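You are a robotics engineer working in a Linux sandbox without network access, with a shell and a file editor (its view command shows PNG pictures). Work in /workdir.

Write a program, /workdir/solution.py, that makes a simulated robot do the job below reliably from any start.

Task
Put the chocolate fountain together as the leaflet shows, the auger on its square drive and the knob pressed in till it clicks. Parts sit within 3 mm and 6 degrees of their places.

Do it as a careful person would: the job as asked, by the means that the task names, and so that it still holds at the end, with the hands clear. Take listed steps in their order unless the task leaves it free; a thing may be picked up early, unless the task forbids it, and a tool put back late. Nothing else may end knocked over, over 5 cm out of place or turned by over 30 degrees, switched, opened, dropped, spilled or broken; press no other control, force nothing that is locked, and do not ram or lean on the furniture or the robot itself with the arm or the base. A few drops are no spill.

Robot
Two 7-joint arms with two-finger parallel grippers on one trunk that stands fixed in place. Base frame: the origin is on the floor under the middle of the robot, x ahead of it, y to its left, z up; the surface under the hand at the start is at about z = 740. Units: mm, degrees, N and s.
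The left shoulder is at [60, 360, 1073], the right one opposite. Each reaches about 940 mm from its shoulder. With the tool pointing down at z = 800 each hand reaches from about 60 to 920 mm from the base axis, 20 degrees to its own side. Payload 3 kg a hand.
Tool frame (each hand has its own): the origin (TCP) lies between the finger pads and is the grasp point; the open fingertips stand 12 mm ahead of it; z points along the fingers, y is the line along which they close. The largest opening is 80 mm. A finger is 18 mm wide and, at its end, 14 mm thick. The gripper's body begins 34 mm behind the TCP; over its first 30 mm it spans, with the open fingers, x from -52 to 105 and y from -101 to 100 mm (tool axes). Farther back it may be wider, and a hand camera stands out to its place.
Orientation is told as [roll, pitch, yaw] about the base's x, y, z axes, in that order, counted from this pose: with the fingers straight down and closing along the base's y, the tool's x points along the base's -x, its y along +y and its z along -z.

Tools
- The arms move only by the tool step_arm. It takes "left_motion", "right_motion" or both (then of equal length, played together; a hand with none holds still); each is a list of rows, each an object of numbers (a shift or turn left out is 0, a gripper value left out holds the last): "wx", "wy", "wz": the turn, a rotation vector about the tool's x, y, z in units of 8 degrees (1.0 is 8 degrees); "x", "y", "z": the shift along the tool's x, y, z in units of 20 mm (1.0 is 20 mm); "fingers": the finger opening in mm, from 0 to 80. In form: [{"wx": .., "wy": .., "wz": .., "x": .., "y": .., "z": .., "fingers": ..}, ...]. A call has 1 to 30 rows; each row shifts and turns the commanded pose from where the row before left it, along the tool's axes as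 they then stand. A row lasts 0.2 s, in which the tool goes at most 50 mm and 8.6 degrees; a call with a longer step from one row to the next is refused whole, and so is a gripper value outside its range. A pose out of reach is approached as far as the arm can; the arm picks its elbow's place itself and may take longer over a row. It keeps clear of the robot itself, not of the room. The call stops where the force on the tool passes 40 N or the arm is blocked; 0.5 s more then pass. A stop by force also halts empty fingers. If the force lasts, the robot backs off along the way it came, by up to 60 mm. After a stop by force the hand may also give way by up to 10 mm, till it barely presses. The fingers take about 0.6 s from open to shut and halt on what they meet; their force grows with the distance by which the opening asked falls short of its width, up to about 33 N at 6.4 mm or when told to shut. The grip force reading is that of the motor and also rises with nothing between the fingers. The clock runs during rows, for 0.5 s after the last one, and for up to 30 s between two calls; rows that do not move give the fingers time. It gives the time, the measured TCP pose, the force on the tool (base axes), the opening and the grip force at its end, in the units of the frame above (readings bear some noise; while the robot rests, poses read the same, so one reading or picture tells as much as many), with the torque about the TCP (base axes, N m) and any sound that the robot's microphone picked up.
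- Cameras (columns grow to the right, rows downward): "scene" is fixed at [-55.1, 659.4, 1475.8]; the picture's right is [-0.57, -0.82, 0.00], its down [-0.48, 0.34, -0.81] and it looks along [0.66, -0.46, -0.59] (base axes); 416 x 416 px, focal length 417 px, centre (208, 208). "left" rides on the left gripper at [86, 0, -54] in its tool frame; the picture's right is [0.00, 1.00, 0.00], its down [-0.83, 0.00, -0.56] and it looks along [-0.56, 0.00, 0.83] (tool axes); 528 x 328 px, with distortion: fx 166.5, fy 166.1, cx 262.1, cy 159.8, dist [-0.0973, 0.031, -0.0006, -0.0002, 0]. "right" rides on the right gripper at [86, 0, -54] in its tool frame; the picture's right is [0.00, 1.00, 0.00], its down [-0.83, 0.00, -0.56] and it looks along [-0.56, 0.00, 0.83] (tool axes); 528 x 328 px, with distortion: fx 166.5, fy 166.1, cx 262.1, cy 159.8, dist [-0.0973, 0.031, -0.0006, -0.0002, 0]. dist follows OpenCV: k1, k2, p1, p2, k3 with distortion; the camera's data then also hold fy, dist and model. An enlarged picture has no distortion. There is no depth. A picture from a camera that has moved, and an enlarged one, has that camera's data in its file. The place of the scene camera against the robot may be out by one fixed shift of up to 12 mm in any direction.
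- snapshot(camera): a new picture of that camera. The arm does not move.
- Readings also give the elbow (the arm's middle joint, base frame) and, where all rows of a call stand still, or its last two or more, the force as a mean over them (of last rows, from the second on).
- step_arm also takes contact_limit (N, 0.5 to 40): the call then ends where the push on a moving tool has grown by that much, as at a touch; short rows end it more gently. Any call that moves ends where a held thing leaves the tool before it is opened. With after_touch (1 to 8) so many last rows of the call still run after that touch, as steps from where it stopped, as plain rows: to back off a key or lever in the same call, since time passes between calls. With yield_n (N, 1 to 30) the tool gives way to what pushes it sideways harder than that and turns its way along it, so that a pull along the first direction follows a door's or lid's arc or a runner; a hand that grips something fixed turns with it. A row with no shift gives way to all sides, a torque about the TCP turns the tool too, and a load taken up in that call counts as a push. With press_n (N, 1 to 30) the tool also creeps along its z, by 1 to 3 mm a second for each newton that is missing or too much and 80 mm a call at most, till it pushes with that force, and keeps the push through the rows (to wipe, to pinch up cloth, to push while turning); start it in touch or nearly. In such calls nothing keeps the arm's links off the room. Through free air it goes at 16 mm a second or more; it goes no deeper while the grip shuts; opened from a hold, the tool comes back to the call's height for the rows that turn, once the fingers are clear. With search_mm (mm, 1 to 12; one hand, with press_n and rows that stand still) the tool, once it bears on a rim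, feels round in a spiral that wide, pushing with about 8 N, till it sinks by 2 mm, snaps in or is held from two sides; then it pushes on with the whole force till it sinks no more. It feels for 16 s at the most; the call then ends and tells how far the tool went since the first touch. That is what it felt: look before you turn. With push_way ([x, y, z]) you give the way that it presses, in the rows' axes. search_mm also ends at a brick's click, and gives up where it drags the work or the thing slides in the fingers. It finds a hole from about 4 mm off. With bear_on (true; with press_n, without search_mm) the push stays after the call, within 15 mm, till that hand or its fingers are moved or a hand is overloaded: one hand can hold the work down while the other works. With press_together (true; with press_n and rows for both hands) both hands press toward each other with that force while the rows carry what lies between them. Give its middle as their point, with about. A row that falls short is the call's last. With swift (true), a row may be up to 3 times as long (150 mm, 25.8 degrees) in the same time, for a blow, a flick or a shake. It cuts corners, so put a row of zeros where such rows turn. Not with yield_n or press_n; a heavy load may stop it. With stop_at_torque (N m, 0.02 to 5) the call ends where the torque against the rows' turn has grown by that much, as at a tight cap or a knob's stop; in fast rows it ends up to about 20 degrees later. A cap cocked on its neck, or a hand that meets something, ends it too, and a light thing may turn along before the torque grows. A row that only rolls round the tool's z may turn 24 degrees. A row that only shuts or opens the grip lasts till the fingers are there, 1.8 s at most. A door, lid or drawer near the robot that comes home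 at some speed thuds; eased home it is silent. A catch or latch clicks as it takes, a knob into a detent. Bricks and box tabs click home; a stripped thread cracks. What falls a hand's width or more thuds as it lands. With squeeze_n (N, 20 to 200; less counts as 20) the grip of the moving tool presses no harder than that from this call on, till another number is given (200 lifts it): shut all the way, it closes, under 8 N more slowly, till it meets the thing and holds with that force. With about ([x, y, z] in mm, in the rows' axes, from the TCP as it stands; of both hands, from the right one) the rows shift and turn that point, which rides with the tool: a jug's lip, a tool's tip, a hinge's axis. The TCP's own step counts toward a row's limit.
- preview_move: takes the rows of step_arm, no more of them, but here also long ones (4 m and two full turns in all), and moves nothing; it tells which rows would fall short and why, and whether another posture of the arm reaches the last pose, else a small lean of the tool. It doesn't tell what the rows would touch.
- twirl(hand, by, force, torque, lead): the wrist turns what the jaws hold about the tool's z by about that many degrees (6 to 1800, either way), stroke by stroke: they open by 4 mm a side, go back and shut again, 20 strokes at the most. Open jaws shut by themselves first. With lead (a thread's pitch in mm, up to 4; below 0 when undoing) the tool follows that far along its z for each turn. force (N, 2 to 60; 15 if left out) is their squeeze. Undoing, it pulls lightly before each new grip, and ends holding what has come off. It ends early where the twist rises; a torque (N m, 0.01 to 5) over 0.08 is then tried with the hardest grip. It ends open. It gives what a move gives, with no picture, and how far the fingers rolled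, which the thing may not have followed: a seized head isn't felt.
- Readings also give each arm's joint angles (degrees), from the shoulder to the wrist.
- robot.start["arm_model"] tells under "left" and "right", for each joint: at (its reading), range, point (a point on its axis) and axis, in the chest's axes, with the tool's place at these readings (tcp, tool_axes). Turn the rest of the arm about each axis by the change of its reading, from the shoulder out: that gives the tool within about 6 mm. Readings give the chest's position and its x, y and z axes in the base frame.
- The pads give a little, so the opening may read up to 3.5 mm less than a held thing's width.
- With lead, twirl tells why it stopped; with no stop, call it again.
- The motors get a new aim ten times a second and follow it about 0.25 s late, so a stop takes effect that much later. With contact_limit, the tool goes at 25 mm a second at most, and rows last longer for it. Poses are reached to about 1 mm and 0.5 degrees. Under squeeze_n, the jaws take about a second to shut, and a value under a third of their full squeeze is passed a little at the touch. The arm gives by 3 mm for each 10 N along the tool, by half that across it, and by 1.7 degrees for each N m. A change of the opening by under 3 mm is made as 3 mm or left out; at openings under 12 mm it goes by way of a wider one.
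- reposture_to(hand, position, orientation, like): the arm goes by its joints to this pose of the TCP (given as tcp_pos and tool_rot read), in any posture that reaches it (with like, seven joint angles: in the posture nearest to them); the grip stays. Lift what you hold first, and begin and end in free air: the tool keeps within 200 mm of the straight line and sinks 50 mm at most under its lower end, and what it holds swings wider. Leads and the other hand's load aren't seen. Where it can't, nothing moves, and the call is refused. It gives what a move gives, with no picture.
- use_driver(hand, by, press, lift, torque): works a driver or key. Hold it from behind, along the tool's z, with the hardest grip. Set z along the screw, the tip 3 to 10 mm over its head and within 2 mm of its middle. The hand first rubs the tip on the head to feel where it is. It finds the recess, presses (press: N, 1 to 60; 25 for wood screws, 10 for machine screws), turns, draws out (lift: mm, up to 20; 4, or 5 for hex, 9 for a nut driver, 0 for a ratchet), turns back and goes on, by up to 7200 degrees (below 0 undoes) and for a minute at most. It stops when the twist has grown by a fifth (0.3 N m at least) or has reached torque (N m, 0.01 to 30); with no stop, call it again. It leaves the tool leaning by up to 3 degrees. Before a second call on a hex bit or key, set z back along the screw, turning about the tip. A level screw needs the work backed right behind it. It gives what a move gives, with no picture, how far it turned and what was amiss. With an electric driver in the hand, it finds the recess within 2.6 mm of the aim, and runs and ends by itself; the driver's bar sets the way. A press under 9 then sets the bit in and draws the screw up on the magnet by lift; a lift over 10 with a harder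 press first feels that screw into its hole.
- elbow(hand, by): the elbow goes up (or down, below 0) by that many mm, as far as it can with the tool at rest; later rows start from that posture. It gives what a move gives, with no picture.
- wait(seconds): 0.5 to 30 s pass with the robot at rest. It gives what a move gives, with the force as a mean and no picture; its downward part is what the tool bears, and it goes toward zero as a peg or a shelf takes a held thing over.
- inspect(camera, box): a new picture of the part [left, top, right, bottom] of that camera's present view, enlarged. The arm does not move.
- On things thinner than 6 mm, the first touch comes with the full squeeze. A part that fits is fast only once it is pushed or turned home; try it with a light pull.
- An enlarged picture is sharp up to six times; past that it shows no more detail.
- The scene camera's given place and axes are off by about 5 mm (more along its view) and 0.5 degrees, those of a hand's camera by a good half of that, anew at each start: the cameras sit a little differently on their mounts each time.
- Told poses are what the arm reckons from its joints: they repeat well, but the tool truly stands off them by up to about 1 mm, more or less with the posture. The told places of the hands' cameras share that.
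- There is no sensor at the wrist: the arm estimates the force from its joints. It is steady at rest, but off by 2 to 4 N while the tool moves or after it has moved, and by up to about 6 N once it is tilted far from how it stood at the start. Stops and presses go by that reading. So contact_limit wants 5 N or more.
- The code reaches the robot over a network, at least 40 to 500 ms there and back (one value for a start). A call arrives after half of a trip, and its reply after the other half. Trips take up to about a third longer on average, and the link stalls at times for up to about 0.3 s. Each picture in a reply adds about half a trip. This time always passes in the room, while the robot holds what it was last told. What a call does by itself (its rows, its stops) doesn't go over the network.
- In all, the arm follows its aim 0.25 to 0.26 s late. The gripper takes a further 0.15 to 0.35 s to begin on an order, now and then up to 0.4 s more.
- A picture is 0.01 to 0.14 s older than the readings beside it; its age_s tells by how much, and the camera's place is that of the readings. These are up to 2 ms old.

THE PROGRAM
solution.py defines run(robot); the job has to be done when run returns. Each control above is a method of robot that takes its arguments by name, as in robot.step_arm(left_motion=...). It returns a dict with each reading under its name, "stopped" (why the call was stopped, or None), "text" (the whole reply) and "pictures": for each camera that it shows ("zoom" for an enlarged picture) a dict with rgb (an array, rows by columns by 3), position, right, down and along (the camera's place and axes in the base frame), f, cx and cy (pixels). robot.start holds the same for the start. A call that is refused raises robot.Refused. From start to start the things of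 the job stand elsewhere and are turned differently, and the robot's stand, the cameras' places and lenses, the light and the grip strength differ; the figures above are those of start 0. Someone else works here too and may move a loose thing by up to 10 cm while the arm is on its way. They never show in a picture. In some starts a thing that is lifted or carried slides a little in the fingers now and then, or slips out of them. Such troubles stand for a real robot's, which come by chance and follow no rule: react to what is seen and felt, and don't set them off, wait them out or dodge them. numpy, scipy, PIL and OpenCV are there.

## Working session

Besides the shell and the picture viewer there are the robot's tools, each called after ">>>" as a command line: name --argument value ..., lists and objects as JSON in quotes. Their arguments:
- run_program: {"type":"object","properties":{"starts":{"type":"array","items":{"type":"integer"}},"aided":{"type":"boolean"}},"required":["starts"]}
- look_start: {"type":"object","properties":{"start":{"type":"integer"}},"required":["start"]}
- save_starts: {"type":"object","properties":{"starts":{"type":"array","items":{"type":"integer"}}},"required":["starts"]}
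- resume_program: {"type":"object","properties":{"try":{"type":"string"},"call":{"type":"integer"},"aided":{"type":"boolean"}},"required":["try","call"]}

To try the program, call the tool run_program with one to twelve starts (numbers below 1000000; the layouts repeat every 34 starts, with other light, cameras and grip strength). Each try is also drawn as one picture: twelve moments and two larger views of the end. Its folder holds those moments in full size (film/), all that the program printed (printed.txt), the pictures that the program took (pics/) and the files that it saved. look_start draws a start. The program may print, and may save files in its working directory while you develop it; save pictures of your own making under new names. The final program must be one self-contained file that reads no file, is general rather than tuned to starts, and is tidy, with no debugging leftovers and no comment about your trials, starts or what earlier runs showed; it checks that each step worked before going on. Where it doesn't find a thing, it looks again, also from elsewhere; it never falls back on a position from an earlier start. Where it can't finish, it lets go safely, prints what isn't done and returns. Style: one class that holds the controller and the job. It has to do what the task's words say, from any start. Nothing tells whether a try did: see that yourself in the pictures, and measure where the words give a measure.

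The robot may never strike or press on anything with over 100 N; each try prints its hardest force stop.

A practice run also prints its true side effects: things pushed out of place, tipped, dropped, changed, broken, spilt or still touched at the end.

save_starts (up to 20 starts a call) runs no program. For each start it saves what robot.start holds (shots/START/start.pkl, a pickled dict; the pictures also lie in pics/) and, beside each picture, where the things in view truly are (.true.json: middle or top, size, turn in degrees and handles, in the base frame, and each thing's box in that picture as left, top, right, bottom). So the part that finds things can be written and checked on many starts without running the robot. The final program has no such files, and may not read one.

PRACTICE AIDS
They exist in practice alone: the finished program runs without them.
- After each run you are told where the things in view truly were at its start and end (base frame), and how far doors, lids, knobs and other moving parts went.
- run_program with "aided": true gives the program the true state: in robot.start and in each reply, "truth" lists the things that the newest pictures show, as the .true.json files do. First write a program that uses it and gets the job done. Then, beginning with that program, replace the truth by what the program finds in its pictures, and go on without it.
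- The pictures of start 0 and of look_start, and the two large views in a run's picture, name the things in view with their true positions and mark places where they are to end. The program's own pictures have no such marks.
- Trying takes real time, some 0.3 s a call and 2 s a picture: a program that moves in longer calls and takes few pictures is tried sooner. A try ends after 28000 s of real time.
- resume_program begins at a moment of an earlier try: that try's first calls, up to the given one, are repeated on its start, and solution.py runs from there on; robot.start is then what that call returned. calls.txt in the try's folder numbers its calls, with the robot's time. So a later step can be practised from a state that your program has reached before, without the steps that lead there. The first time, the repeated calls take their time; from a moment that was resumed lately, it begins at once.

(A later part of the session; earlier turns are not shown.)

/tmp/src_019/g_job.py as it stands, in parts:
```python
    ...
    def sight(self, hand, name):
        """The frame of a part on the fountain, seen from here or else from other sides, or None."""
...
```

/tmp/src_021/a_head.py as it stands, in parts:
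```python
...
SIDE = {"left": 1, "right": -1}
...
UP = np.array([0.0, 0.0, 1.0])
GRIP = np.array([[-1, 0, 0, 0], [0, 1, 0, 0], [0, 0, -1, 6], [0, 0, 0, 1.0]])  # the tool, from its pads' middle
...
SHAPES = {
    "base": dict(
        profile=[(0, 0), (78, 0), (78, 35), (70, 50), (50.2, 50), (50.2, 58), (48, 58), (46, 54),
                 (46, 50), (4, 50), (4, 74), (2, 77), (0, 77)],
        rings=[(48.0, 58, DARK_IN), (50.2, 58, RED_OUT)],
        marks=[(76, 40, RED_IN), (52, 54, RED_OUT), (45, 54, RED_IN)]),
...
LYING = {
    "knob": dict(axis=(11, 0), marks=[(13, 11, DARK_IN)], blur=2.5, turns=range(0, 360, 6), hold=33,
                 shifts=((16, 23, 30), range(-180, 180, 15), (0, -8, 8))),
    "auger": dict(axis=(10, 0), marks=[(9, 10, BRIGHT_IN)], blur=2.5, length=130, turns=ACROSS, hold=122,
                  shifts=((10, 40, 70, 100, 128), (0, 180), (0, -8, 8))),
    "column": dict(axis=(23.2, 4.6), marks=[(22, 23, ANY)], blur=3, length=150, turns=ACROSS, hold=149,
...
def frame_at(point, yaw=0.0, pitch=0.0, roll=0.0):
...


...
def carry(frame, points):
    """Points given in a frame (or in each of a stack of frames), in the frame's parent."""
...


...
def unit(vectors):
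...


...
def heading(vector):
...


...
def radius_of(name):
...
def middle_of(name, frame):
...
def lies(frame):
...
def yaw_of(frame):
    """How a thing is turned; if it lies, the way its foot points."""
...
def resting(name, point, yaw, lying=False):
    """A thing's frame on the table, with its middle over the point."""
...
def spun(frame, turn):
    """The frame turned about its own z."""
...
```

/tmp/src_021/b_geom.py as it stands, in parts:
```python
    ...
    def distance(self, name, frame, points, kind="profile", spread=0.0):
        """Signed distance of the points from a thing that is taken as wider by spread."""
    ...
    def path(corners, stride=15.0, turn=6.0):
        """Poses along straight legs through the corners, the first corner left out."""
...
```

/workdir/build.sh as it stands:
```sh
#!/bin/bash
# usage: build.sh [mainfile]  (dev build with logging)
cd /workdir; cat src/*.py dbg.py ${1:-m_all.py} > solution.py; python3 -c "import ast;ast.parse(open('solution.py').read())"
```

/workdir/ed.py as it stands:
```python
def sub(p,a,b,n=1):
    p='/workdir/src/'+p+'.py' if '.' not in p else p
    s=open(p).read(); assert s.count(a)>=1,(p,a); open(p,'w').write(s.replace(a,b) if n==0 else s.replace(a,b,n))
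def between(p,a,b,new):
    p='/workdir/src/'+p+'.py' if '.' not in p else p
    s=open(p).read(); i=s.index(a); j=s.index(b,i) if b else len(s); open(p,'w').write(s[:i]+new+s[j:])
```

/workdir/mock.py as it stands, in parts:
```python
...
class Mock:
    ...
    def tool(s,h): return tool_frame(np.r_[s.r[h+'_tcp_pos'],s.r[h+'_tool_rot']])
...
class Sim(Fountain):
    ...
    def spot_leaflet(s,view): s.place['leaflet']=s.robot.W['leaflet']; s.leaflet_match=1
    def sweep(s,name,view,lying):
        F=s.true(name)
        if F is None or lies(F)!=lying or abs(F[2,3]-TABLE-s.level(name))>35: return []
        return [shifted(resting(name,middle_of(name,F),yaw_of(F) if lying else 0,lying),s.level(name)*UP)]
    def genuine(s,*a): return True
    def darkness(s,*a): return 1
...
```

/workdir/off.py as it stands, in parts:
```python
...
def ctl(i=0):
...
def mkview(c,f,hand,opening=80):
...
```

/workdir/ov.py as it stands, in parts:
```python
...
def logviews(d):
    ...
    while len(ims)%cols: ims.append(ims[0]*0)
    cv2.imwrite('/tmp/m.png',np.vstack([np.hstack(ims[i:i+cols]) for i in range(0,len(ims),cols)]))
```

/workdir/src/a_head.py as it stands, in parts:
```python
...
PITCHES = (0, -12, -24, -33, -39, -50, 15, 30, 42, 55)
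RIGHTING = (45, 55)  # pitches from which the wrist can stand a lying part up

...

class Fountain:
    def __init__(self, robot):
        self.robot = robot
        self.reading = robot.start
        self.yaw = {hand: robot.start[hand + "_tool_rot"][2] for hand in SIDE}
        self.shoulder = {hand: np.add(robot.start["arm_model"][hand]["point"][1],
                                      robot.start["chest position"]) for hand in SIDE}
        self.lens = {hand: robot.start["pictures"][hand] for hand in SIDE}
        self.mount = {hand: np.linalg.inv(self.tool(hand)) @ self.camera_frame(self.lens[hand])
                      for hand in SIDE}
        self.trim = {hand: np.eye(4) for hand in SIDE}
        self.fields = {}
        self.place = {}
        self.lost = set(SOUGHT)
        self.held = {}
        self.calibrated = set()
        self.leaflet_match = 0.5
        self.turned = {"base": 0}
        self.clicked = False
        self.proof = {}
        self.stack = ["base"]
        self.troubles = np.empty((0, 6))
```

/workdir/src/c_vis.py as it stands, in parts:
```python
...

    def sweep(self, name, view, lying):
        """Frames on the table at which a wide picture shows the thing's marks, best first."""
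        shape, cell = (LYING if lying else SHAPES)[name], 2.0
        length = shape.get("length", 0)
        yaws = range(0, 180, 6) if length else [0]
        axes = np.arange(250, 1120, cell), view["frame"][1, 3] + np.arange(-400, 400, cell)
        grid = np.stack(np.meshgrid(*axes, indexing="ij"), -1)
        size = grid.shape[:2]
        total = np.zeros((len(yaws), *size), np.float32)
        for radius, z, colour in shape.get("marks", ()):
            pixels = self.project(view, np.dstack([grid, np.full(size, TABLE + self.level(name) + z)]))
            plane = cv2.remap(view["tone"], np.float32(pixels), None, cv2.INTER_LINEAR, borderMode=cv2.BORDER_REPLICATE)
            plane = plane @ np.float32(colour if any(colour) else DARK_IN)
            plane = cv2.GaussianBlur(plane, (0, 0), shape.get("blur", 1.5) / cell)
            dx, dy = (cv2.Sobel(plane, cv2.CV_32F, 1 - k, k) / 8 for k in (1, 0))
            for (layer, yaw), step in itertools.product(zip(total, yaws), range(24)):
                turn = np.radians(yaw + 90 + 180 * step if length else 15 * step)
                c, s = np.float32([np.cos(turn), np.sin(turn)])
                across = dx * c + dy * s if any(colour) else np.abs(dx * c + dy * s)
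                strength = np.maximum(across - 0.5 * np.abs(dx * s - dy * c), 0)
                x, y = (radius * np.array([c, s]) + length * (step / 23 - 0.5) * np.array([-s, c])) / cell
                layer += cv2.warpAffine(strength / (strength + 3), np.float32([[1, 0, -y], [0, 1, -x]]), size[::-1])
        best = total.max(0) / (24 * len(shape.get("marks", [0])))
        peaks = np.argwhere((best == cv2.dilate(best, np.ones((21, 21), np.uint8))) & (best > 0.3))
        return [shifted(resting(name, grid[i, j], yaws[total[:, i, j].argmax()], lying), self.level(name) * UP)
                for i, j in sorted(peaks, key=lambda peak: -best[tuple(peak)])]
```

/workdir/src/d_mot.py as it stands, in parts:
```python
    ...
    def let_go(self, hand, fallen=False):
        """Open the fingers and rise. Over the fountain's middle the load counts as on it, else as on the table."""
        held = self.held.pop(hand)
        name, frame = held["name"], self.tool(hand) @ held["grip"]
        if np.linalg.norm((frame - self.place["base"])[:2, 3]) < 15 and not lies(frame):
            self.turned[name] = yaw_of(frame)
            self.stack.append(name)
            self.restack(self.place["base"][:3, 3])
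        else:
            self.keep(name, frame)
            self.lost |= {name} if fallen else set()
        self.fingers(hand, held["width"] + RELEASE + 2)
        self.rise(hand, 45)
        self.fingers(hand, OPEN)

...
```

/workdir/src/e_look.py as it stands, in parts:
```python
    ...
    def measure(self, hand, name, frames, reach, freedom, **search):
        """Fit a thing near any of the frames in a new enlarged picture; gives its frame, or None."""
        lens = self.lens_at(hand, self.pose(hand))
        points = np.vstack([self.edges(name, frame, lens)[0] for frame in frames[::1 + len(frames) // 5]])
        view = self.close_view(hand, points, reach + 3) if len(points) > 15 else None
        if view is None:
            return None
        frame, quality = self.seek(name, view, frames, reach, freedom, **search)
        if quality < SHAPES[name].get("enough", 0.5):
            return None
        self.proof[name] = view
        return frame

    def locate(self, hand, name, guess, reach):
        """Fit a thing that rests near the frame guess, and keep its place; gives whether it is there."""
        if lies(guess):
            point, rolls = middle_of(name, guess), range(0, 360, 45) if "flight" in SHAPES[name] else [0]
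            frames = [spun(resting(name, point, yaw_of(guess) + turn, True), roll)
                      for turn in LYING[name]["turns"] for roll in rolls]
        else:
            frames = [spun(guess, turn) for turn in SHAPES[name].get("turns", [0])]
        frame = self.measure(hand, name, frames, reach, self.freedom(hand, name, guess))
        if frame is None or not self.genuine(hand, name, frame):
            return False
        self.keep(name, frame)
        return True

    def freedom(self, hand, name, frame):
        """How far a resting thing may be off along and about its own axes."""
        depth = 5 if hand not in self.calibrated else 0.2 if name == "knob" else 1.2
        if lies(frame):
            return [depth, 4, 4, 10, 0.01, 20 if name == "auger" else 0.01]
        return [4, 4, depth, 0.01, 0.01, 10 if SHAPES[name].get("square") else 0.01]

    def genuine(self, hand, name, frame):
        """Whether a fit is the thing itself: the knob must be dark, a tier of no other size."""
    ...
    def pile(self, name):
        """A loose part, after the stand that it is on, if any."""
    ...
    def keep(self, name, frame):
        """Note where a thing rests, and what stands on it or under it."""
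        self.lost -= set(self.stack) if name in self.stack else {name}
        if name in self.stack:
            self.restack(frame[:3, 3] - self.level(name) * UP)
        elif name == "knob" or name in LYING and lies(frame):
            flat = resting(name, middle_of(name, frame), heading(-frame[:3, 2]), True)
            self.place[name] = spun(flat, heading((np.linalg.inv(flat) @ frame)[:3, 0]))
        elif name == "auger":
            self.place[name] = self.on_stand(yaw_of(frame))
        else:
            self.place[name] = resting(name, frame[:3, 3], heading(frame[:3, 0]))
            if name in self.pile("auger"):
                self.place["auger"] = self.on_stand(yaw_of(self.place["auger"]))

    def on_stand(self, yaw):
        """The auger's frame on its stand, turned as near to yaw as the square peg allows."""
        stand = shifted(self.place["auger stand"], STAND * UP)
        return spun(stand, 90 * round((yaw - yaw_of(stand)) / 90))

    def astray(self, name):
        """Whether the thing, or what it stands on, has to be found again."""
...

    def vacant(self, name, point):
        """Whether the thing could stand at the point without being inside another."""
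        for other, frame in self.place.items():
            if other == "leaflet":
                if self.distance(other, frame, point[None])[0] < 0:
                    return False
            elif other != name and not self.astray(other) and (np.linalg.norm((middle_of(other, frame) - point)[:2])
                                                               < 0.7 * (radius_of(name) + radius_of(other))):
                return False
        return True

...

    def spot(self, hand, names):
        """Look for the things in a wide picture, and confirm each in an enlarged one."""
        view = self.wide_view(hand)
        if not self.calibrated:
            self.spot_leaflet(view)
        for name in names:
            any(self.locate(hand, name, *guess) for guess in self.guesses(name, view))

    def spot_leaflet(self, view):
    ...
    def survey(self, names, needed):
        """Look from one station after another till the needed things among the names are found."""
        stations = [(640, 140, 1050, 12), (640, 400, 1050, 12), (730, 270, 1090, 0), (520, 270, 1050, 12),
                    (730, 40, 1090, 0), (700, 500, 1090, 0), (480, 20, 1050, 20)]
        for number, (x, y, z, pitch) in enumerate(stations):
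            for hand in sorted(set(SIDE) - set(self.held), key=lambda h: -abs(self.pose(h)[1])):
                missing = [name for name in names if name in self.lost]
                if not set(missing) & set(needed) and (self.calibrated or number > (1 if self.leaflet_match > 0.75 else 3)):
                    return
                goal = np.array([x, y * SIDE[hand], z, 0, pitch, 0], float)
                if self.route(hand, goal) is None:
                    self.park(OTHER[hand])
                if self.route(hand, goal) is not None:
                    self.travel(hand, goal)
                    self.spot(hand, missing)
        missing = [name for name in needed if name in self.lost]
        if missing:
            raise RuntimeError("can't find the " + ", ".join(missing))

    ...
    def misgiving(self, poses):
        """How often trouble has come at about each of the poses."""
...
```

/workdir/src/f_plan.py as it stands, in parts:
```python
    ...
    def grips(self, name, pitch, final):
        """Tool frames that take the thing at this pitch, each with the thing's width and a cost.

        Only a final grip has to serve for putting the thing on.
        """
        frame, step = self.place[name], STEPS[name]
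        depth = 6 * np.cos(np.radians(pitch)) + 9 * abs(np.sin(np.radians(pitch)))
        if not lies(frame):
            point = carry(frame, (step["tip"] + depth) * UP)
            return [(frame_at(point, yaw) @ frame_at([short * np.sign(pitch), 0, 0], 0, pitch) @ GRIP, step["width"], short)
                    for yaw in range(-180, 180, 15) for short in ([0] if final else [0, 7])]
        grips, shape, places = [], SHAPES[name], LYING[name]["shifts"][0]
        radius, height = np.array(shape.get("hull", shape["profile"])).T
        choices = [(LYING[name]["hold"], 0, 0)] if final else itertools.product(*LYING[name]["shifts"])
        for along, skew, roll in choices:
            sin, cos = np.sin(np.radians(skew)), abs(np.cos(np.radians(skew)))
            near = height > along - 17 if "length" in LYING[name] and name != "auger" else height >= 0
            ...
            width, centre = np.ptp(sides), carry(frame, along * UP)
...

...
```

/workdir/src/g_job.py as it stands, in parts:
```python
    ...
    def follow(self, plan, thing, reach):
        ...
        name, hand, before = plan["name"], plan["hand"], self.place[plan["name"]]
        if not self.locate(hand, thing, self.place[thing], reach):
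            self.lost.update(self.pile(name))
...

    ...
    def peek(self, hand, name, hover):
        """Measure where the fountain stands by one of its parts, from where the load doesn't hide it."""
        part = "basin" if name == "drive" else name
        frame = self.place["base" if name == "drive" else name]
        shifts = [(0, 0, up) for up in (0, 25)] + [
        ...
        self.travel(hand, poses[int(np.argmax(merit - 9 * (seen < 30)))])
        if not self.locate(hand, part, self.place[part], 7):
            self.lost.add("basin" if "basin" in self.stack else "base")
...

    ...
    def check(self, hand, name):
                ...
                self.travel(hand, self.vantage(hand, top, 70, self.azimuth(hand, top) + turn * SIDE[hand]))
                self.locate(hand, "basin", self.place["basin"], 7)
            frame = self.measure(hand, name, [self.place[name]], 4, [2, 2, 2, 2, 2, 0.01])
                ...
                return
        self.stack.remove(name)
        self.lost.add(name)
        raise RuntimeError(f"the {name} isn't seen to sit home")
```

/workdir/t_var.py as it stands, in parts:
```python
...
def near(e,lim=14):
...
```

```bash
cd /workdir && python3 - <<'EOF'
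import cv2,glob,numpy as np
ims=[]
for s in (20,21,23,50,48,49,51,53):
    f=sorted(glob.glob(f'runs/022_start{s}/film/*.png'))[-1]; im=cv2.imread(f); print(im.shape)
    h,w=im.shape[:2]; im=cv2.resize(im[h//5:h*4//5,w//5:w*4//5],(400,300)); cv2.putText(im,str(s),(5,20),0,.7,(0,255,255),2); ims.append(im)
cv2.imwrite('/tmp/m.png',np.vstack([np.hstack(ims[:4]),np.hstack(ims[4:])]))
EOF
```

```text
(400, 640, 3)
(400, 640, 3)
(400, 640, 3)
(400, 640, 3)
(400, 640, 3)
(400, 640, 3)
(400, 640, 3)
(400, 640, 3)
```

View /tmp/m.png

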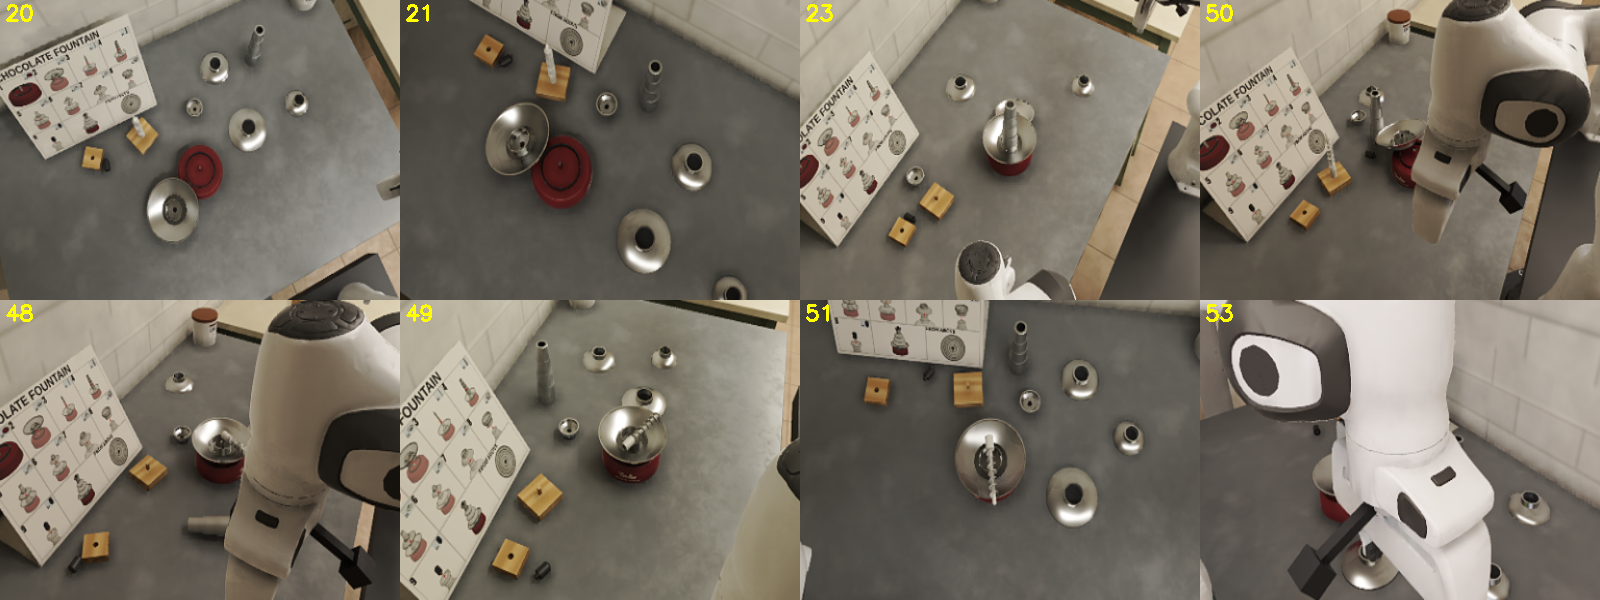

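```bash
cd /workdir && cat ov.py; for s in 19 22 23; do echo == $s; grep -A400 '^EMU \(crown\|large tier near\)' runs/022_start$s/log.txt | grep 'seek' | head -12 | cut -c1-150; done; ls runs/022_start22/pics | sed -n '30,60p' | tr '\n' ' '
```

```text
# usage: ov.py rundir cols scale n1 n2 ... (call numbers) | name=xxx
from off import *
import sys
def logviews(d):
    L=pickle.load(open(d+'/log.pkl','rb')); files=sorted(glob.glob(d+'/pics/*.json'))
    J=[(f,json.load(open(f))) for f in files if 'true' not in f]
    for e in L['log']:
        v=e['view']
        e['file']=next((f[:-5]+'.png' for f,j in J if abs(j['f']-v['f'])<1e-6 and np.allclose(j['position'],v['position']) and np.allclose(j['along'],v['along']) and abs(j['cx']-v['cx'])<1e-6),None)
    return L
def restore(c,e):
    v=c.develop(e['view']['hand'],loadpic(e['file'])); v.update({k:x for k,x in e['view'].items() if k!='noise'}); c.place=dict(e['place']); c.held=e['held']; c.lost=set(); c.stack=['base'] if e['name']!='base' else []; return v
if __name__=='__main__':
    d=sys.argv[1]; cols=int(sys.argv[2]); sc=float(sys.argv[3]); sel=sys.argv[4:]
    c=ctl(0); ims=[]
    for e in logviews(d)['log']:
        if str(e['n']) in sel or e['name'] in sel:
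            v=restore(c,e); o=overlay(c,e['name'],e['F'],v,sc,max(1,90/v['rgb'].mean()))[::-1,::-1].copy()
            cv2.putText(o,f"#{e['n']} {e['name']} q{e['q']:.2f}",(3,14),0,.5,(0,255,255)); ims.append(cv2.resize(o,(int(528*sc),int(328*sc))))
    while len(ims)%cols: ims.append(ims[0]*0)
    cv2.imwrite('/tmp/m.png',np.vstack([np.hstack(ims[i:i+cols]) for i in range(0,len(ims),cols)]))
== 19
  #258 seek crown l q0.34 [706.1 160.6 735.9] lean 0.0 yaw 0.0 d [-1.9  2.7 -4.1] truth d[-5.9  3.6 -3.6] yaw 129.0 tilt 180 0.1s
  #261 seek crown r q0.38 [701.4 134.2 742.9] lean 0.0 yaw -0.0 d [ -4.6 -12.7   2.9] truth d[-10.6 -22.8   3.4] yaw 129.0 tilt 180 0.2s
  #264 seek crown l q0.36 [714.2 155.9 738. ] lean 0.0 yaw 0.0 d [ 6.2  0.6 -2. ] truth d[ 2.2 -1.1 -1.5] yaw 129.0 tilt 180 0.2s
  #267 seek crown r q0.17 [1010.6 -588.5  737.8] lean 0.0 yaw -0.0 d [ 0.6 -0.3 -2.2] truth d[ 298.6 -745.5   -1.7] yaw 129.0 tilt 180 0.1s
  #268 seek crown r q0.10 [ 992.8 -595.2  737.7] lean 0.0 yaw 0.0 d [ 16.8 -14.9  -2.3] truth d[ 280.8 -752.2   -1.8] yaw 129.0 tilt 180 0.1s
  #271 seek crown l q0.37 [703.9 169.1 739.9] lean 0.0 yaw -0.0 d [-0.1  2.1 -0.1] truth d[-8.1 12.1  0.4] yaw 129.0 tilt 180 0.2s
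  #274 seek crown l q0.36 [708.7 163.8 744. ] lean 0.0 yaw 0.0 d [-1.3  4.9  4. ] truth d[-3.3  6.8  4.5] yaw 129.0 tilt 180 0.2s
  #281 seek crown l q0.39 [697.8 162.8 740. ] lean 0.0 yaw 0.0 d [-2.2  2.5 -0. ] truth d[-14.2   5.8   0.5] yaw 129.0 tilt 180 0.3s
  #282 seek crown l q0.30 [854.4 120.6 737.3] lean 0.0 yaw 0.0 d [ 0.4  4.4 -2.7] truth d[142.4 -36.4  -2.2] yaw 129.0 tilt 180 0.3s
  #285 seek crown l q0.31 [714.2 158.6 736.2] lean 0.0 yaw 0.0 d [ 4.2  5.3 -3.8] truth d[ 2.2  1.6 -3.3] yaw 129.0 tilt 180 0.3s
  #289 seek crown r q0.38 [709.5 145.3 744. ] lean 0.0 yaw 0.0 d [-0.5 -2.5  4. ] truth d[ -2.5 -11.7   4.5] yaw 129.0 tilt 180 0.3s
  #294 seek crown r q0.32 [ 979.4 -612.8  740. ] lean 0.0 yaw 0.0 d [ 9.4 15.7 -0. ] truth d[ 267.4 -769.8    0.5] yaw 129.0 tilt 180 0.1s
== 22
  #139 seek large tier l q0.32 [636.2 -38.  830. ] lean 0.4 yaw -0.3 d [ 1.8  1.1 -4.5] truth d[ 19.2 143.9  90. ] yaw 84.0 tilt 180 0.2s
  #141 seek basin l q0.94 [635.7 -36.8 790.1] lean 0.0 yaw -29.8 d [ 1.2  2.3 -0.4] truth d[ 0.7 -0.8  0.1] yaw -34.0 tilt 0 0.3s
  #142 seek large tier l q0.16 [635.1 -39.9 832.7] lean 1.7 yaw -0.3 d [-0.6 -3.1 -1.4] truth d[ 18.5 142.1  92.7] yaw 84.0 tilt 180 0.3s
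  #144 seek basin l q0.91 [635.4 -37.1 789.9] lean 0.0 yaw -29.8 d [-0.3 -0.3 -0.1] truth d[ 0.4 -1.1 -0.1] yaw -34.0 tilt 0 0.2s
  #145 seek large tier l q0.23 [635.5 -41.  834.1] lean 0.8 yaw -0.3 d [ 0.2 -4.   0.1] truth d[ 18.8 141.   94.1] yaw 84.0 tilt 180 0.2s
  #148 seek basin l q0.92 [634.9 -37.2 789.7] lean 0.0 yaw -29.8 d [-0.4 -0.2 -0.2] truth d[-0.1 -1.2 -0.3] yaw -34.0 tilt 0 0.2s
  #149 seek large tier l q0.31 [639.8 -40.9 833.4] lean 0.4 yaw -0.3 d [ 4.8 -3.7 -0.4] truth d[ 22.7 141.1  93.4] yaw 84.0 tilt 180 0.2s
  #152 seek large tier l q0.32 [ 621.1 -177.2  740. ] lean 0.0 yaw -0.0 d [ 3.1 -1.   0. ] truth d[4.1 4.8 0. ] yaw 84.0 tilt 180 0.3s
  #153 seek large tier l q0.00 [377.2  -1.3 736.8] lean 0.0 yaw 0.0 d [-8.8  2.9 -3.2] truth d[-239.8  180.7   -3.2] yaw 84.0 tilt 180 0.1s
  #158 seek large tier r q0.23 [ 618.2 -178.1  744.3] lean 0.0 yaw 0.0 d [ 4.2 -0.7  4.3] truth d[1.2 3.9 4.3] yaw 84.0 tilt 180 0.2s
  #163 seek large tier r q0.17 [ 617.6 -186.4  736.7] lean 0.0 yaw -0.0 d [ 5.6  4.7 -3.3] truth d[ 0.6 -4.4 -3.3] yaw 84.0 tilt 180 0.2s
  #164 seek large tier r q0.18 [ 622.4 -167.2  741.9] lean 0.0 yaw 0.0 d [  4.4 -12.1   1.9] truth d[ 5.4 14.8  1.9] yaw 84.0 tilt 180 0.2s
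== 23
  #204 seek large tier r q0.35 [600.  -90.8 832.7] lean 0.9 yaw 0.0 d [-1.4 -0.7 -2.1] truth d[-46.9 114.4  85.7] yaw -18.0 tilt 164 0.2s
  #206 seek basin r q0.94 [601.1 -90.3 789.9] lean 0.0 yaw -15.1 d [-0.3 -0.2 -0.8] truth d[ 0.1 -1.3 -0.1] yaw 104.0 tilt 0 0.2s
  #207 seek large tier r q0.28 [600.9 -87.9 830.6] lean 2.2 yaw 0.0 d [-0.2  2.4 -3.4] truth d[-46.  116.6  83.5] yaw -18.0 tilt 164 0.2s
  #209 seek basin r q0.96 [600.9 -89.6 791. ] lean 0.0 yaw -15.1 d [-0.2  0.7  1.1] truth d[-0.1 -0.6  1. ] yaw 104.0 tilt 0 0.2s
  #210 seek large tier r q0.30 [603.  -90.3 828.7] lean 0.9 yaw 0.0 d [ 2.1 -0.7 -6.3] truth d[-44.2 114.7  81.7] yaw -18.0 tilt 164 0.2s
  #212 seek basin r q0.91 [601.4 -90.1 790.5] lean 0.0 yaw -15.1 d [ 0.5 -0.5 -0.5] truth d[ 0.4 -1.1  0.5] yaw 104.0 tilt 0 0.3s
  #213 seek large tier r q0.28 [599.5 -88.3 830.6] lean 2.6 yaw 0.1 d [-1.9  1.8 -3.9] truth d[-46.9 116.2  83.6] yaw -18.0 tilt 164 0.2s
  #216 seek large tier r q0.18 [ 649.2 -210.6  735.9] lean 0.0 yaw 0.0 d [ 1.2 -6.8 -4.1] truth d[  2.2  -5.6 -11.1] yaw -18.0 tilt 164 0.2s
  #217 seek large tier r q0.00 [474.6  -8.4 738.4] lean 0.0 yaw 0.0 d [-11.4 -10.6  -1.6] truth d[-172.4  196.6   -8.6] yaw -18.0 tilt 164 0.2s
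  #222 seek large tier r q0.19 [ 650.  -212.6  744.2] lean 0.0 yaw -0.0 d [ 6.  -7.5  4.2] truth d[ 3.  -7.6 -2.8] yaw -18.0 tilt 164 0.2s
  #225 seek large tier r q0.25 [ 644.9 -213.3  741.5] lean 0.0 yaw 0.0 d [ 0.9 -2.3  1.5] truth d[-2.1 -8.3 -5.5] yaw -18.0 tilt 164 0.3s
  #226 seek large tier r q0.00 [1080.5 -692.5  737.9] lean 0.0 yaw 0.0 d [-9.5 -3.4 -2.1] truth d[ 433.5 -487.5   -9.1] yaw -18.0 tilt 164 0.1s
015_zoom.png 016_zoom.json 016_zoom.png 018_left.json 018_left.png 019_zoom.json 019_zoom.png 020_zoom.json 020_zoom.png 022_zoom.json 022_zoom.png 023_zoom.json 023_zoom.png 024_zoom.json 024_zoom.png 027_right.json 027_right.png 028_zoom.json 028_zoom.png 030_left.json 030_left.png 034_zoom.json 034_zoom.png 037_zoom.json 037_zoom.png 039_zoom.json 039_zoom.png 042_zoom.json 042_zoom.png 044_zoom.json 044_zoom.png 
```

```bash
cd /workdir && python3 - <<'EOF'
from ov import *
ims=[]
for s,ns in ((19,(258,261,274)),(22,(152,158)),(23,(216,))):
    for e in logviews(f'runs/022_start{s}')['log']:
        if e['n'] in ns:
            im=cv2.imread(e['file']); im=np.clip(im*max(1,90/im.mean()),0,255).astype(np.uint8); h,w=im.shape[:2]; k=330/max(h,w); im=cv2.resize(im,None,fx=k,fy=k,interpolation=cv2.INTER_CUBIC)
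            o=np.zeros((330,330,3),np.uint8); o[:im.shape[0],:im.shape[1]]=im; ims.append(o)
cv2.imwrite('/tmp/m.png',np.vstack([np.hstack(ims[:3]),np.hstack(ims[3:6])]))
EOF
```

```text
(no output)
```

View /tmp/m.png

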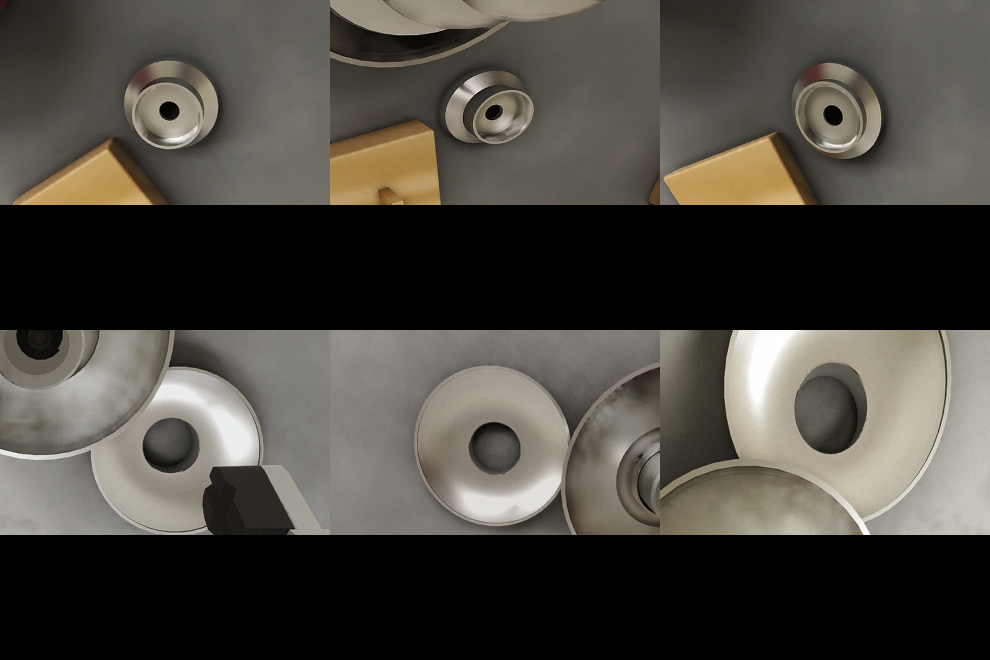

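```bash
cd /workdir && cat > /tmp/e.py <<'EOF'
import sys; sys.path.insert(0,'/workdir')
from ed import *
sub('a_head','''

class Fountain:''','''

def tipped(name, frame, yaw, pitch=0.0, roll=0.0):
    """The frame turned about the thing's middle, by angles about the base's axes."""
    middle = middle_of(name, frame)
    return frame_at(middle, yaw, pitch, roll) @ frame_at(-middle) @ frame


def settled(name, frame):
    """The frame laid flat on the table."""
    lying = name == "knob" or name in LYING and lies(frame)
    flat = resting(name, middle_of(name, frame), heading(-frame[:3, 2]), lying)
    return spun(flat, heading((np.linalg.inv(flat) @ frame)[:3, 0]))


class Fountain:''')
sub('a_head','''RIGHTING = (45, 55)''','''LEVELS = (0, 20, 50, 80)  # heights at which a fallen part may rest on other things
RIGHTING = (45, 55)''')
sub('a_head','''        self.held = {}
''','''        self.fallen = set()
        self.held = {}
''')
sub('d_mot','''            self.keep(name, frame)
            self.lost |= {name} if fallen else set()
''','''            self.keep(name, settled(name, frame))
            self.fallen.discard(name)
            if fallen:
                self.fallen.add(name)
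                self.lost.add(name)
''')
sub('g_job','''        self.stack.remove(name)
        self.lost.add(name)
''','''        self.stack.remove(name)
        self.fallen.add(name)
        self.lost.add(name)
''')
between('e_look','''        if lies(guess):''','''        frame = self.measure(hand, name, frames, reach, self.freedom''','''        if lies(guess):
            rolls = range(0, 360, 45) if "flight" in SHAPES[name] else [0]
            frames = [spun(tipped(name, guess, turn), roll) for turn in LYING[name]["turns"] for roll in rolls]
        elif name in self.fallen and name in self.lost and name not in LYING:
            frames = [tipped(name, guess, 0, *tilt) for tilt in itertools.product((-24, -12, 0, 12, 24), repeat=2)]
        else:
            frames = [spun(guess, turn) for turn in SHAPES[name].get("turns", [0])]
''')
between('e_look','''        depth = 5 if hand not in''','''    def genuine''','''        askew = name in self.fallen and name not in self.stack and name != "knob"
        depth = 5 if askew or hand not in self.calibrated else 0.2 if name == "knob" else 1.2
        tilt = 8 if askew else 0.01
        if lies(frame):
            return [depth, 4, 4, 10, tilt, 20 if name == "auger" else 0.01]
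        return [4, 4, depth, tilt, tilt, 10 if SHAPES[name].get("square") else 0.01]

''')
between('e_look','''        elif name == "knob" or name in LYING and lies(frame):''','''    def on_stand''','''        elif name == "auger" and not lies(frame):
            self.place[name] = self.on_stand(yaw_of(frame))
        else:
            flat = settled(name, frame)
            askew = np.linalg.norm((frame - flat)[:3, 2]) > 0.08 or frame[2, 3] > flat[2, 3] + 5
            self.place[name] = frame if askew and name in self.fallen else flat
            if name in self.pile("auger")[:-1]:
                self.place["auger"] = self.on_stand(yaw_of(self.place["auger"]))

''')
between('e_look','''    def vacant(self''','''    def spot(self''','''    def vacant(self, name, frame):
        """Whether the thing could be at this frame without being inside another."""
        point, share = middle_of(name, frame), 0.3 if name in self.fallen else 0.7
        for other, at in self.place.items():
            if other == "leaflet":
                gap = self.distance(other, at, point[None])[0]
            else:
                apart = np.linalg.norm((middle_of(other, at) - point)[:2])
                gap = apart - share * (radius_of(name) + radius_of(other))
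            if gap < 0 and other != name and not self.astray(other):
                return False
        return True

    def guesses(self, name, view):
        """Where a wide picture suggests the thing, standing or lying, each with the reach of a search."""
        if name == "auger":
            yield self.on_stand(0), 5
        sides = (False, True) if name == "knob" or name in LYING and self.calibrated else (False,)
        for level, lying in itertools.product(LEVELS if name in self.fallen else [self.level(name)], sides):
            frames = [frame for frame in self.sweep(name, view, level, lying)
                      if abs(frame[1, 3] - view["frame"][1, 3]) < 290 and self.vacant(name, frame)]
            for frame in frames[:4 if lying and not level else 2]:
                yield frame, 35 if lying and "length" in LYING[name] else 16

''')
sub('c_vis','def sweep(self, name, view, lying):','def sweep(self, name, view, level, lying):')
sub('c_vis','"""Frames on the table at which','"""Frames level mm over the table at which')
sub('c_vis','TABLE + self.level(name) + z','TABLE + level + z')
sub('c_vis','lying), self.level(name) * UP)','lying), level * UP)')
sub('e_look','''                goal = np.array([x, y * SIDE[hand], z, 0, pitch, 0], float)
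''','''                goal = np.array([x, y * SIDE[hand], z, 0, pitch, 0], float)
                goal[:2] += 30 * self.misgiving(goal)[0]
''')
sub('e_look','''                goal[:2] += 30 * self.misgiving(goal)[0]
''','''                goal[:2] += (0, 40, -40)[len(self.troubles) % 3]
''')
sub('f_plan','''            point = carry(frame, (step["tip"] + depth) * UP)
            return [(frame_at(point, yaw) @ frame_at([short * np.sign(pitch), 0, 0], 0, pitch) @ GRIP, step["width"], short)
                    for yaw in range(-180, 180, 15) for short in ([0] if final else [0, 7])]
''','''            tools = [(frame @ frame_at((step["tip"] + depth) * UP, yaw - yaw_of(frame))
                      @ frame_at([short * np.sign(pitch), 0, 0], 0, pitch) @ GRIP, short)
                     for yaw in range(-180, 180, 15) for short in ([0] if final else [0, 7])]
            return [(tool, step["width"], short + 60 * abs(tool[2, 1])) for tool, short in tools]
''')
sub('mock.py','def sweep(s,name,view,lying):','def sweep(s,name,view,level,lying):')
sub('mock.py','TABLE-s.level(name))>35','TABLE-level)>35')
sub('mock.py','lying),s.level(name)*UP)','lying),level*UP)')
EOF
python3 /tmp/e.py && cat > t_perch.py <<'EOF'
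# sweep for fallen parts in the wide pictures taken after the fall
from ov import *
def test(d,name,first):
    L=logviews(d); t=L['truth'][name]; c=ctl(0); st=L['state']; c.trim=st['trim']; c.place=dict(st['place']); c.stack=list(st['stack']); c.calibrated=set(SIDE); c.lost={name}; c.fallen={name}
    fs=[f for f in sorted(glob.glob(d+'/pics/*.png')) if ('left' in f or 'right' in f) and int(os.path.basename(f)[:3])>first and 'true' not in f]
    for f in fs[:5]:
        h='left' if 'left' in f else 'right'; v=mkview(c,f,h); t0=time.time()
        G=list(c.guesses(name,v)); out=[]
        for k,(g,r) in enumerate(G):
            e=middle_of(name,g)-t['centre']; ray=unit(np.array(t['centre'])-v['frame'][:3,3]); lat=np.linalg.norm(e-ray*(e@ray))
            if lat<r: out.append(f"{k}:lat{lat:.0f} dz{e[2]:.0f}")
        print(d[-7:],os.path.basename(f),len(G),*out,'%.0fs'%(time.time()-t0))
import re
for s,n in ((20,'basin'),(21,'basin'),(50,'basin'),(49,'auger'),(51,'auger'),(53,'auger'),(48,'column')):
    d=f'runs/022_start{s}'; txt=open(d+'/log.txt').read(); first=int(re.search(r'EMU %s near.*?\n\s+#(\d+)'%n,txt)[1]); test(d,n,first)
EOF
OMP_NUM_THREADS=2 python3 t_perch.py
```

```text
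start20 112_right.png 7 0:lat8 dz-10 2:lat14 dz10 0s
start20 118_left.png 6 0:lat4 dz-10 1:lat3 dz10 2:lat13 dz40 0s
start20 127_left.png 8 0:lat5 dz-10 2:lat4 dz10 4:lat14 dz40 0s
start20 134_right.png 6 0:lat4 dz-10 1:lat8 dz10 3:lat13 dz40 0s
start20 139_left.png 6 0:lat3 dz-10 1:lat2 dz10 2:lat9 dz40 3:lat14 dz40 0s
start21 092_left.png 7 0:lat4 dz-13 1:lat8 dz7 0s
start21 095_right.png 0 0s
start21 098_left.png 6 0:lat5 dz-13 1:lat10 dz7 0s
start21 101_right.png 4 0s
start21 106_left.png 7 0:lat6 dz-13 1:lat1 dz7 3:lat7 dz37 0s
start50 103_left.png 6 0:lat10 dz-51 2:lat3 dz-31 3:lat14 dz-1 0s
start50 106_right.png 7 0:lat7 dz-51 2:lat7 dz-31 3:lat14 dz-1 0s
start50 108_left.png 6 0:lat8 dz-51 1:lat3 dz-31 3:lat9 dz-1 0s
start50 111_left.png 3 0:lat15 dz-1 0s
start50 113_right.png 5 0s
start49 138_left.png 11 1:lat19 dz-80 5:lat17 dz-60 2s
start49 143_right.png 11 2:lat28 dz-80 3:lat22 dz-80 2s
start49 150_left.png 11 2:lat15 dz-80 6:lat13 dz-60 8:lat9 dz-30 2s
start49 155_right.png 11 2s
start51 110_left.png 11 1:lat4 dz-80 5:lat7 dz-60 2s
start53 115_left.png 11 1:lat3 dz-22 5:lat2 dz-2 7:lat9 dz28 10:lat3 dz58 2s
start53 122_left.png 11 1:lat5 dz-22 5:lat8 dz-2 7:lat1 dz28 10:lat1 dz58 2s
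start53 133_left.png 11 1:lat8 dz-22 5:lat8 dz-2 7:lat1 dz28 2s
start53 186_left.png 11 2:lat17 dz-22 5:lat10 dz-2 7:lat9 dz28 10:lat3 dz58 2sTraceback (most recent call last):
  File "/workdir/t_perch.py", line 15, in <module>
    d=f'runs/022_start{s}'; txt=open(d+'/log.txt').read(); first=int(re.search(r'EMU %s near.*?\n\s+#(\d+)'%n,txt)[1]); test(d,n,first)
                                                                     ~~~~~~~~~~~~~~~~~~~~~~~~~~~~~~~~~~~~~~~~~~~~~^^^
TypeError: 'NoneType' object is not subscriptable
```

```bash
cd /workdir && cat > /tmp/e.py <<'EOF'
import sys; sys.path.insert(0,'/workdir')
from ed import *
sub('e_look','self.proof[name] = view\n','self.proof[name] = dict(view, quality=quality)\n')
sub('e_look','''    def locate(self, hand, name, guess, reach):
        """Fit a thing that rests near the frame guess, and keep its place; gives whether it is there."""
''','''    def sight(self, hand, name, guess, reach):
        """Fit a thing that rests near the frame guess; gives its frame, or None."""
''')
sub('e_look','''        if frame is None or not self.genuine(hand, name, frame):
            return False
        self.keep(name, frame)
        return True
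''','''        return frame if frame is not None and self.genuine(hand, name, frame) else None

    def locate(self, hand, name, reach):
        """Measure a thing again, and keep its place; gives whether it is there."""
        frame = self.sight(hand, name, self.place[name], reach)
        if frame is not None:
            self.keep(name, frame)
        return frame is not None
''')
sub('e_look','''            any(self.locate(hand, name, *guess) for guess in self.guesses(name, view))
''','''            best, quality = None, 0
            for guess in self.guesses(name, view):
                frame = self.sight(hand, name, *guess)
                if frame is not None and self.proof[name]["quality"] > quality:
                    best, quality = frame, self.proof[name]["quality"]
                if quality > 0.7 * (name in self.fallen):
                    break
            if quality:
                self.keep(name, best)
''')
sub('g_job','self.locate(hand, thing, self.place[thing], reach)','self.locate(hand, thing, reach)')
sub('g_job','self.locate(hand, part, self.place[part], 7)','self.locate(hand, "basin" if name == "drive" else name, 7)')
sub('g_job','''        part = "basin" if name == "drive" else name
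''','')
sub('g_job','self.locate(hand, "basin", self.place["basin"], 7)','self.locate(hand, "basin", 7)')
EOF
python3 /tmp/e.py; cat mkres.py; grep -n 'EMU' -A3 runs/022_start21/log.txt | cut -c1-120; sed -n '60,75p' runs/022_start21/calls.txt | cut -c1-100
```

```text
# mkres.py rundir mainfile : build with the state that this run ended in
import sys,pickle,numpy as np,subprocess,glob
S=pickle.load(open(sys.argv[1]+'/log.pkl','rb'))['state']
P=pickle.load(open('/workdir/shots/%s/start.pkl'%sys.argv[1].split('start')[-1],'rb'))
def pl(x):
    if isinstance(x,dict): return {k:pl(v) for k,v in x.items()}
    if isinstance(x,np.ndarray): return x.tolist()
    if isinstance(x,(list,set,tuple)): return [pl(v) for v in x]
    if isinstance(x,np.generic): return x.item()
    return x
for p in P['pictures'].values(): p['rgb']=None
P={k:v for k,v in P.items() if k not in('text','truth')}
open('/tmp/m_res.py','w').write('STATE=%r\nSTART=%r\n'%(pl(S),pl(P))+'''
_init=Fountain.__init__
def _init2(self,robot):
    now=robot.start
    for p in START['pictures'].values(): p['rgb']=np.zeros((328,528,3),np.uint8)
    robot.start=START; _init(self,robot); self.reading=now
    for h in SIDE: self.yaw[h]=self.pose_for(h,self.tool(h))[5]
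Fountain.__init__=_init2
'''+open(sys.argv[2]).read())
subprocess.run(['/workdir/build.sh','/tmp/m_res.py'])
99:EMU basin near d118 up128
100-   #70 t101 l n7 [612.4 135.2 915.2] [  0.1  10.1 -29.6] F [-0.4  0.3 -0.5] w 72.2  STOP emulated: the heldthe tool
101-   #71 t102 l n3 [612.1 134.8 915.1] [  0.   10.1 -30.1] F [ 0.  -0.8  1. ] w 69.4  
102-   #72 t104 l n4 [611.9 134.8 959.7] [  0.   10.1 -30.1] F [-0.3 -0.6  0.2] w 69.4  
60 86.8 s step_arm
61 87.0 s inspect
62 88.9 s step_arm
63 90.4 s step_arm
64 90.6 s inspect
65 93.3 s step_arm
66 95.0 s step_arm
67 96.9 s step_arm
68 97.1 s inspect
69 99.1 s step_arm
70 101.2 s step_arm
71 102.4 s step_arm
72 103.9 s step_arm
73 105.4 s step_arm
74 107.0 s step_arm
75 107.2 s snapshot
```

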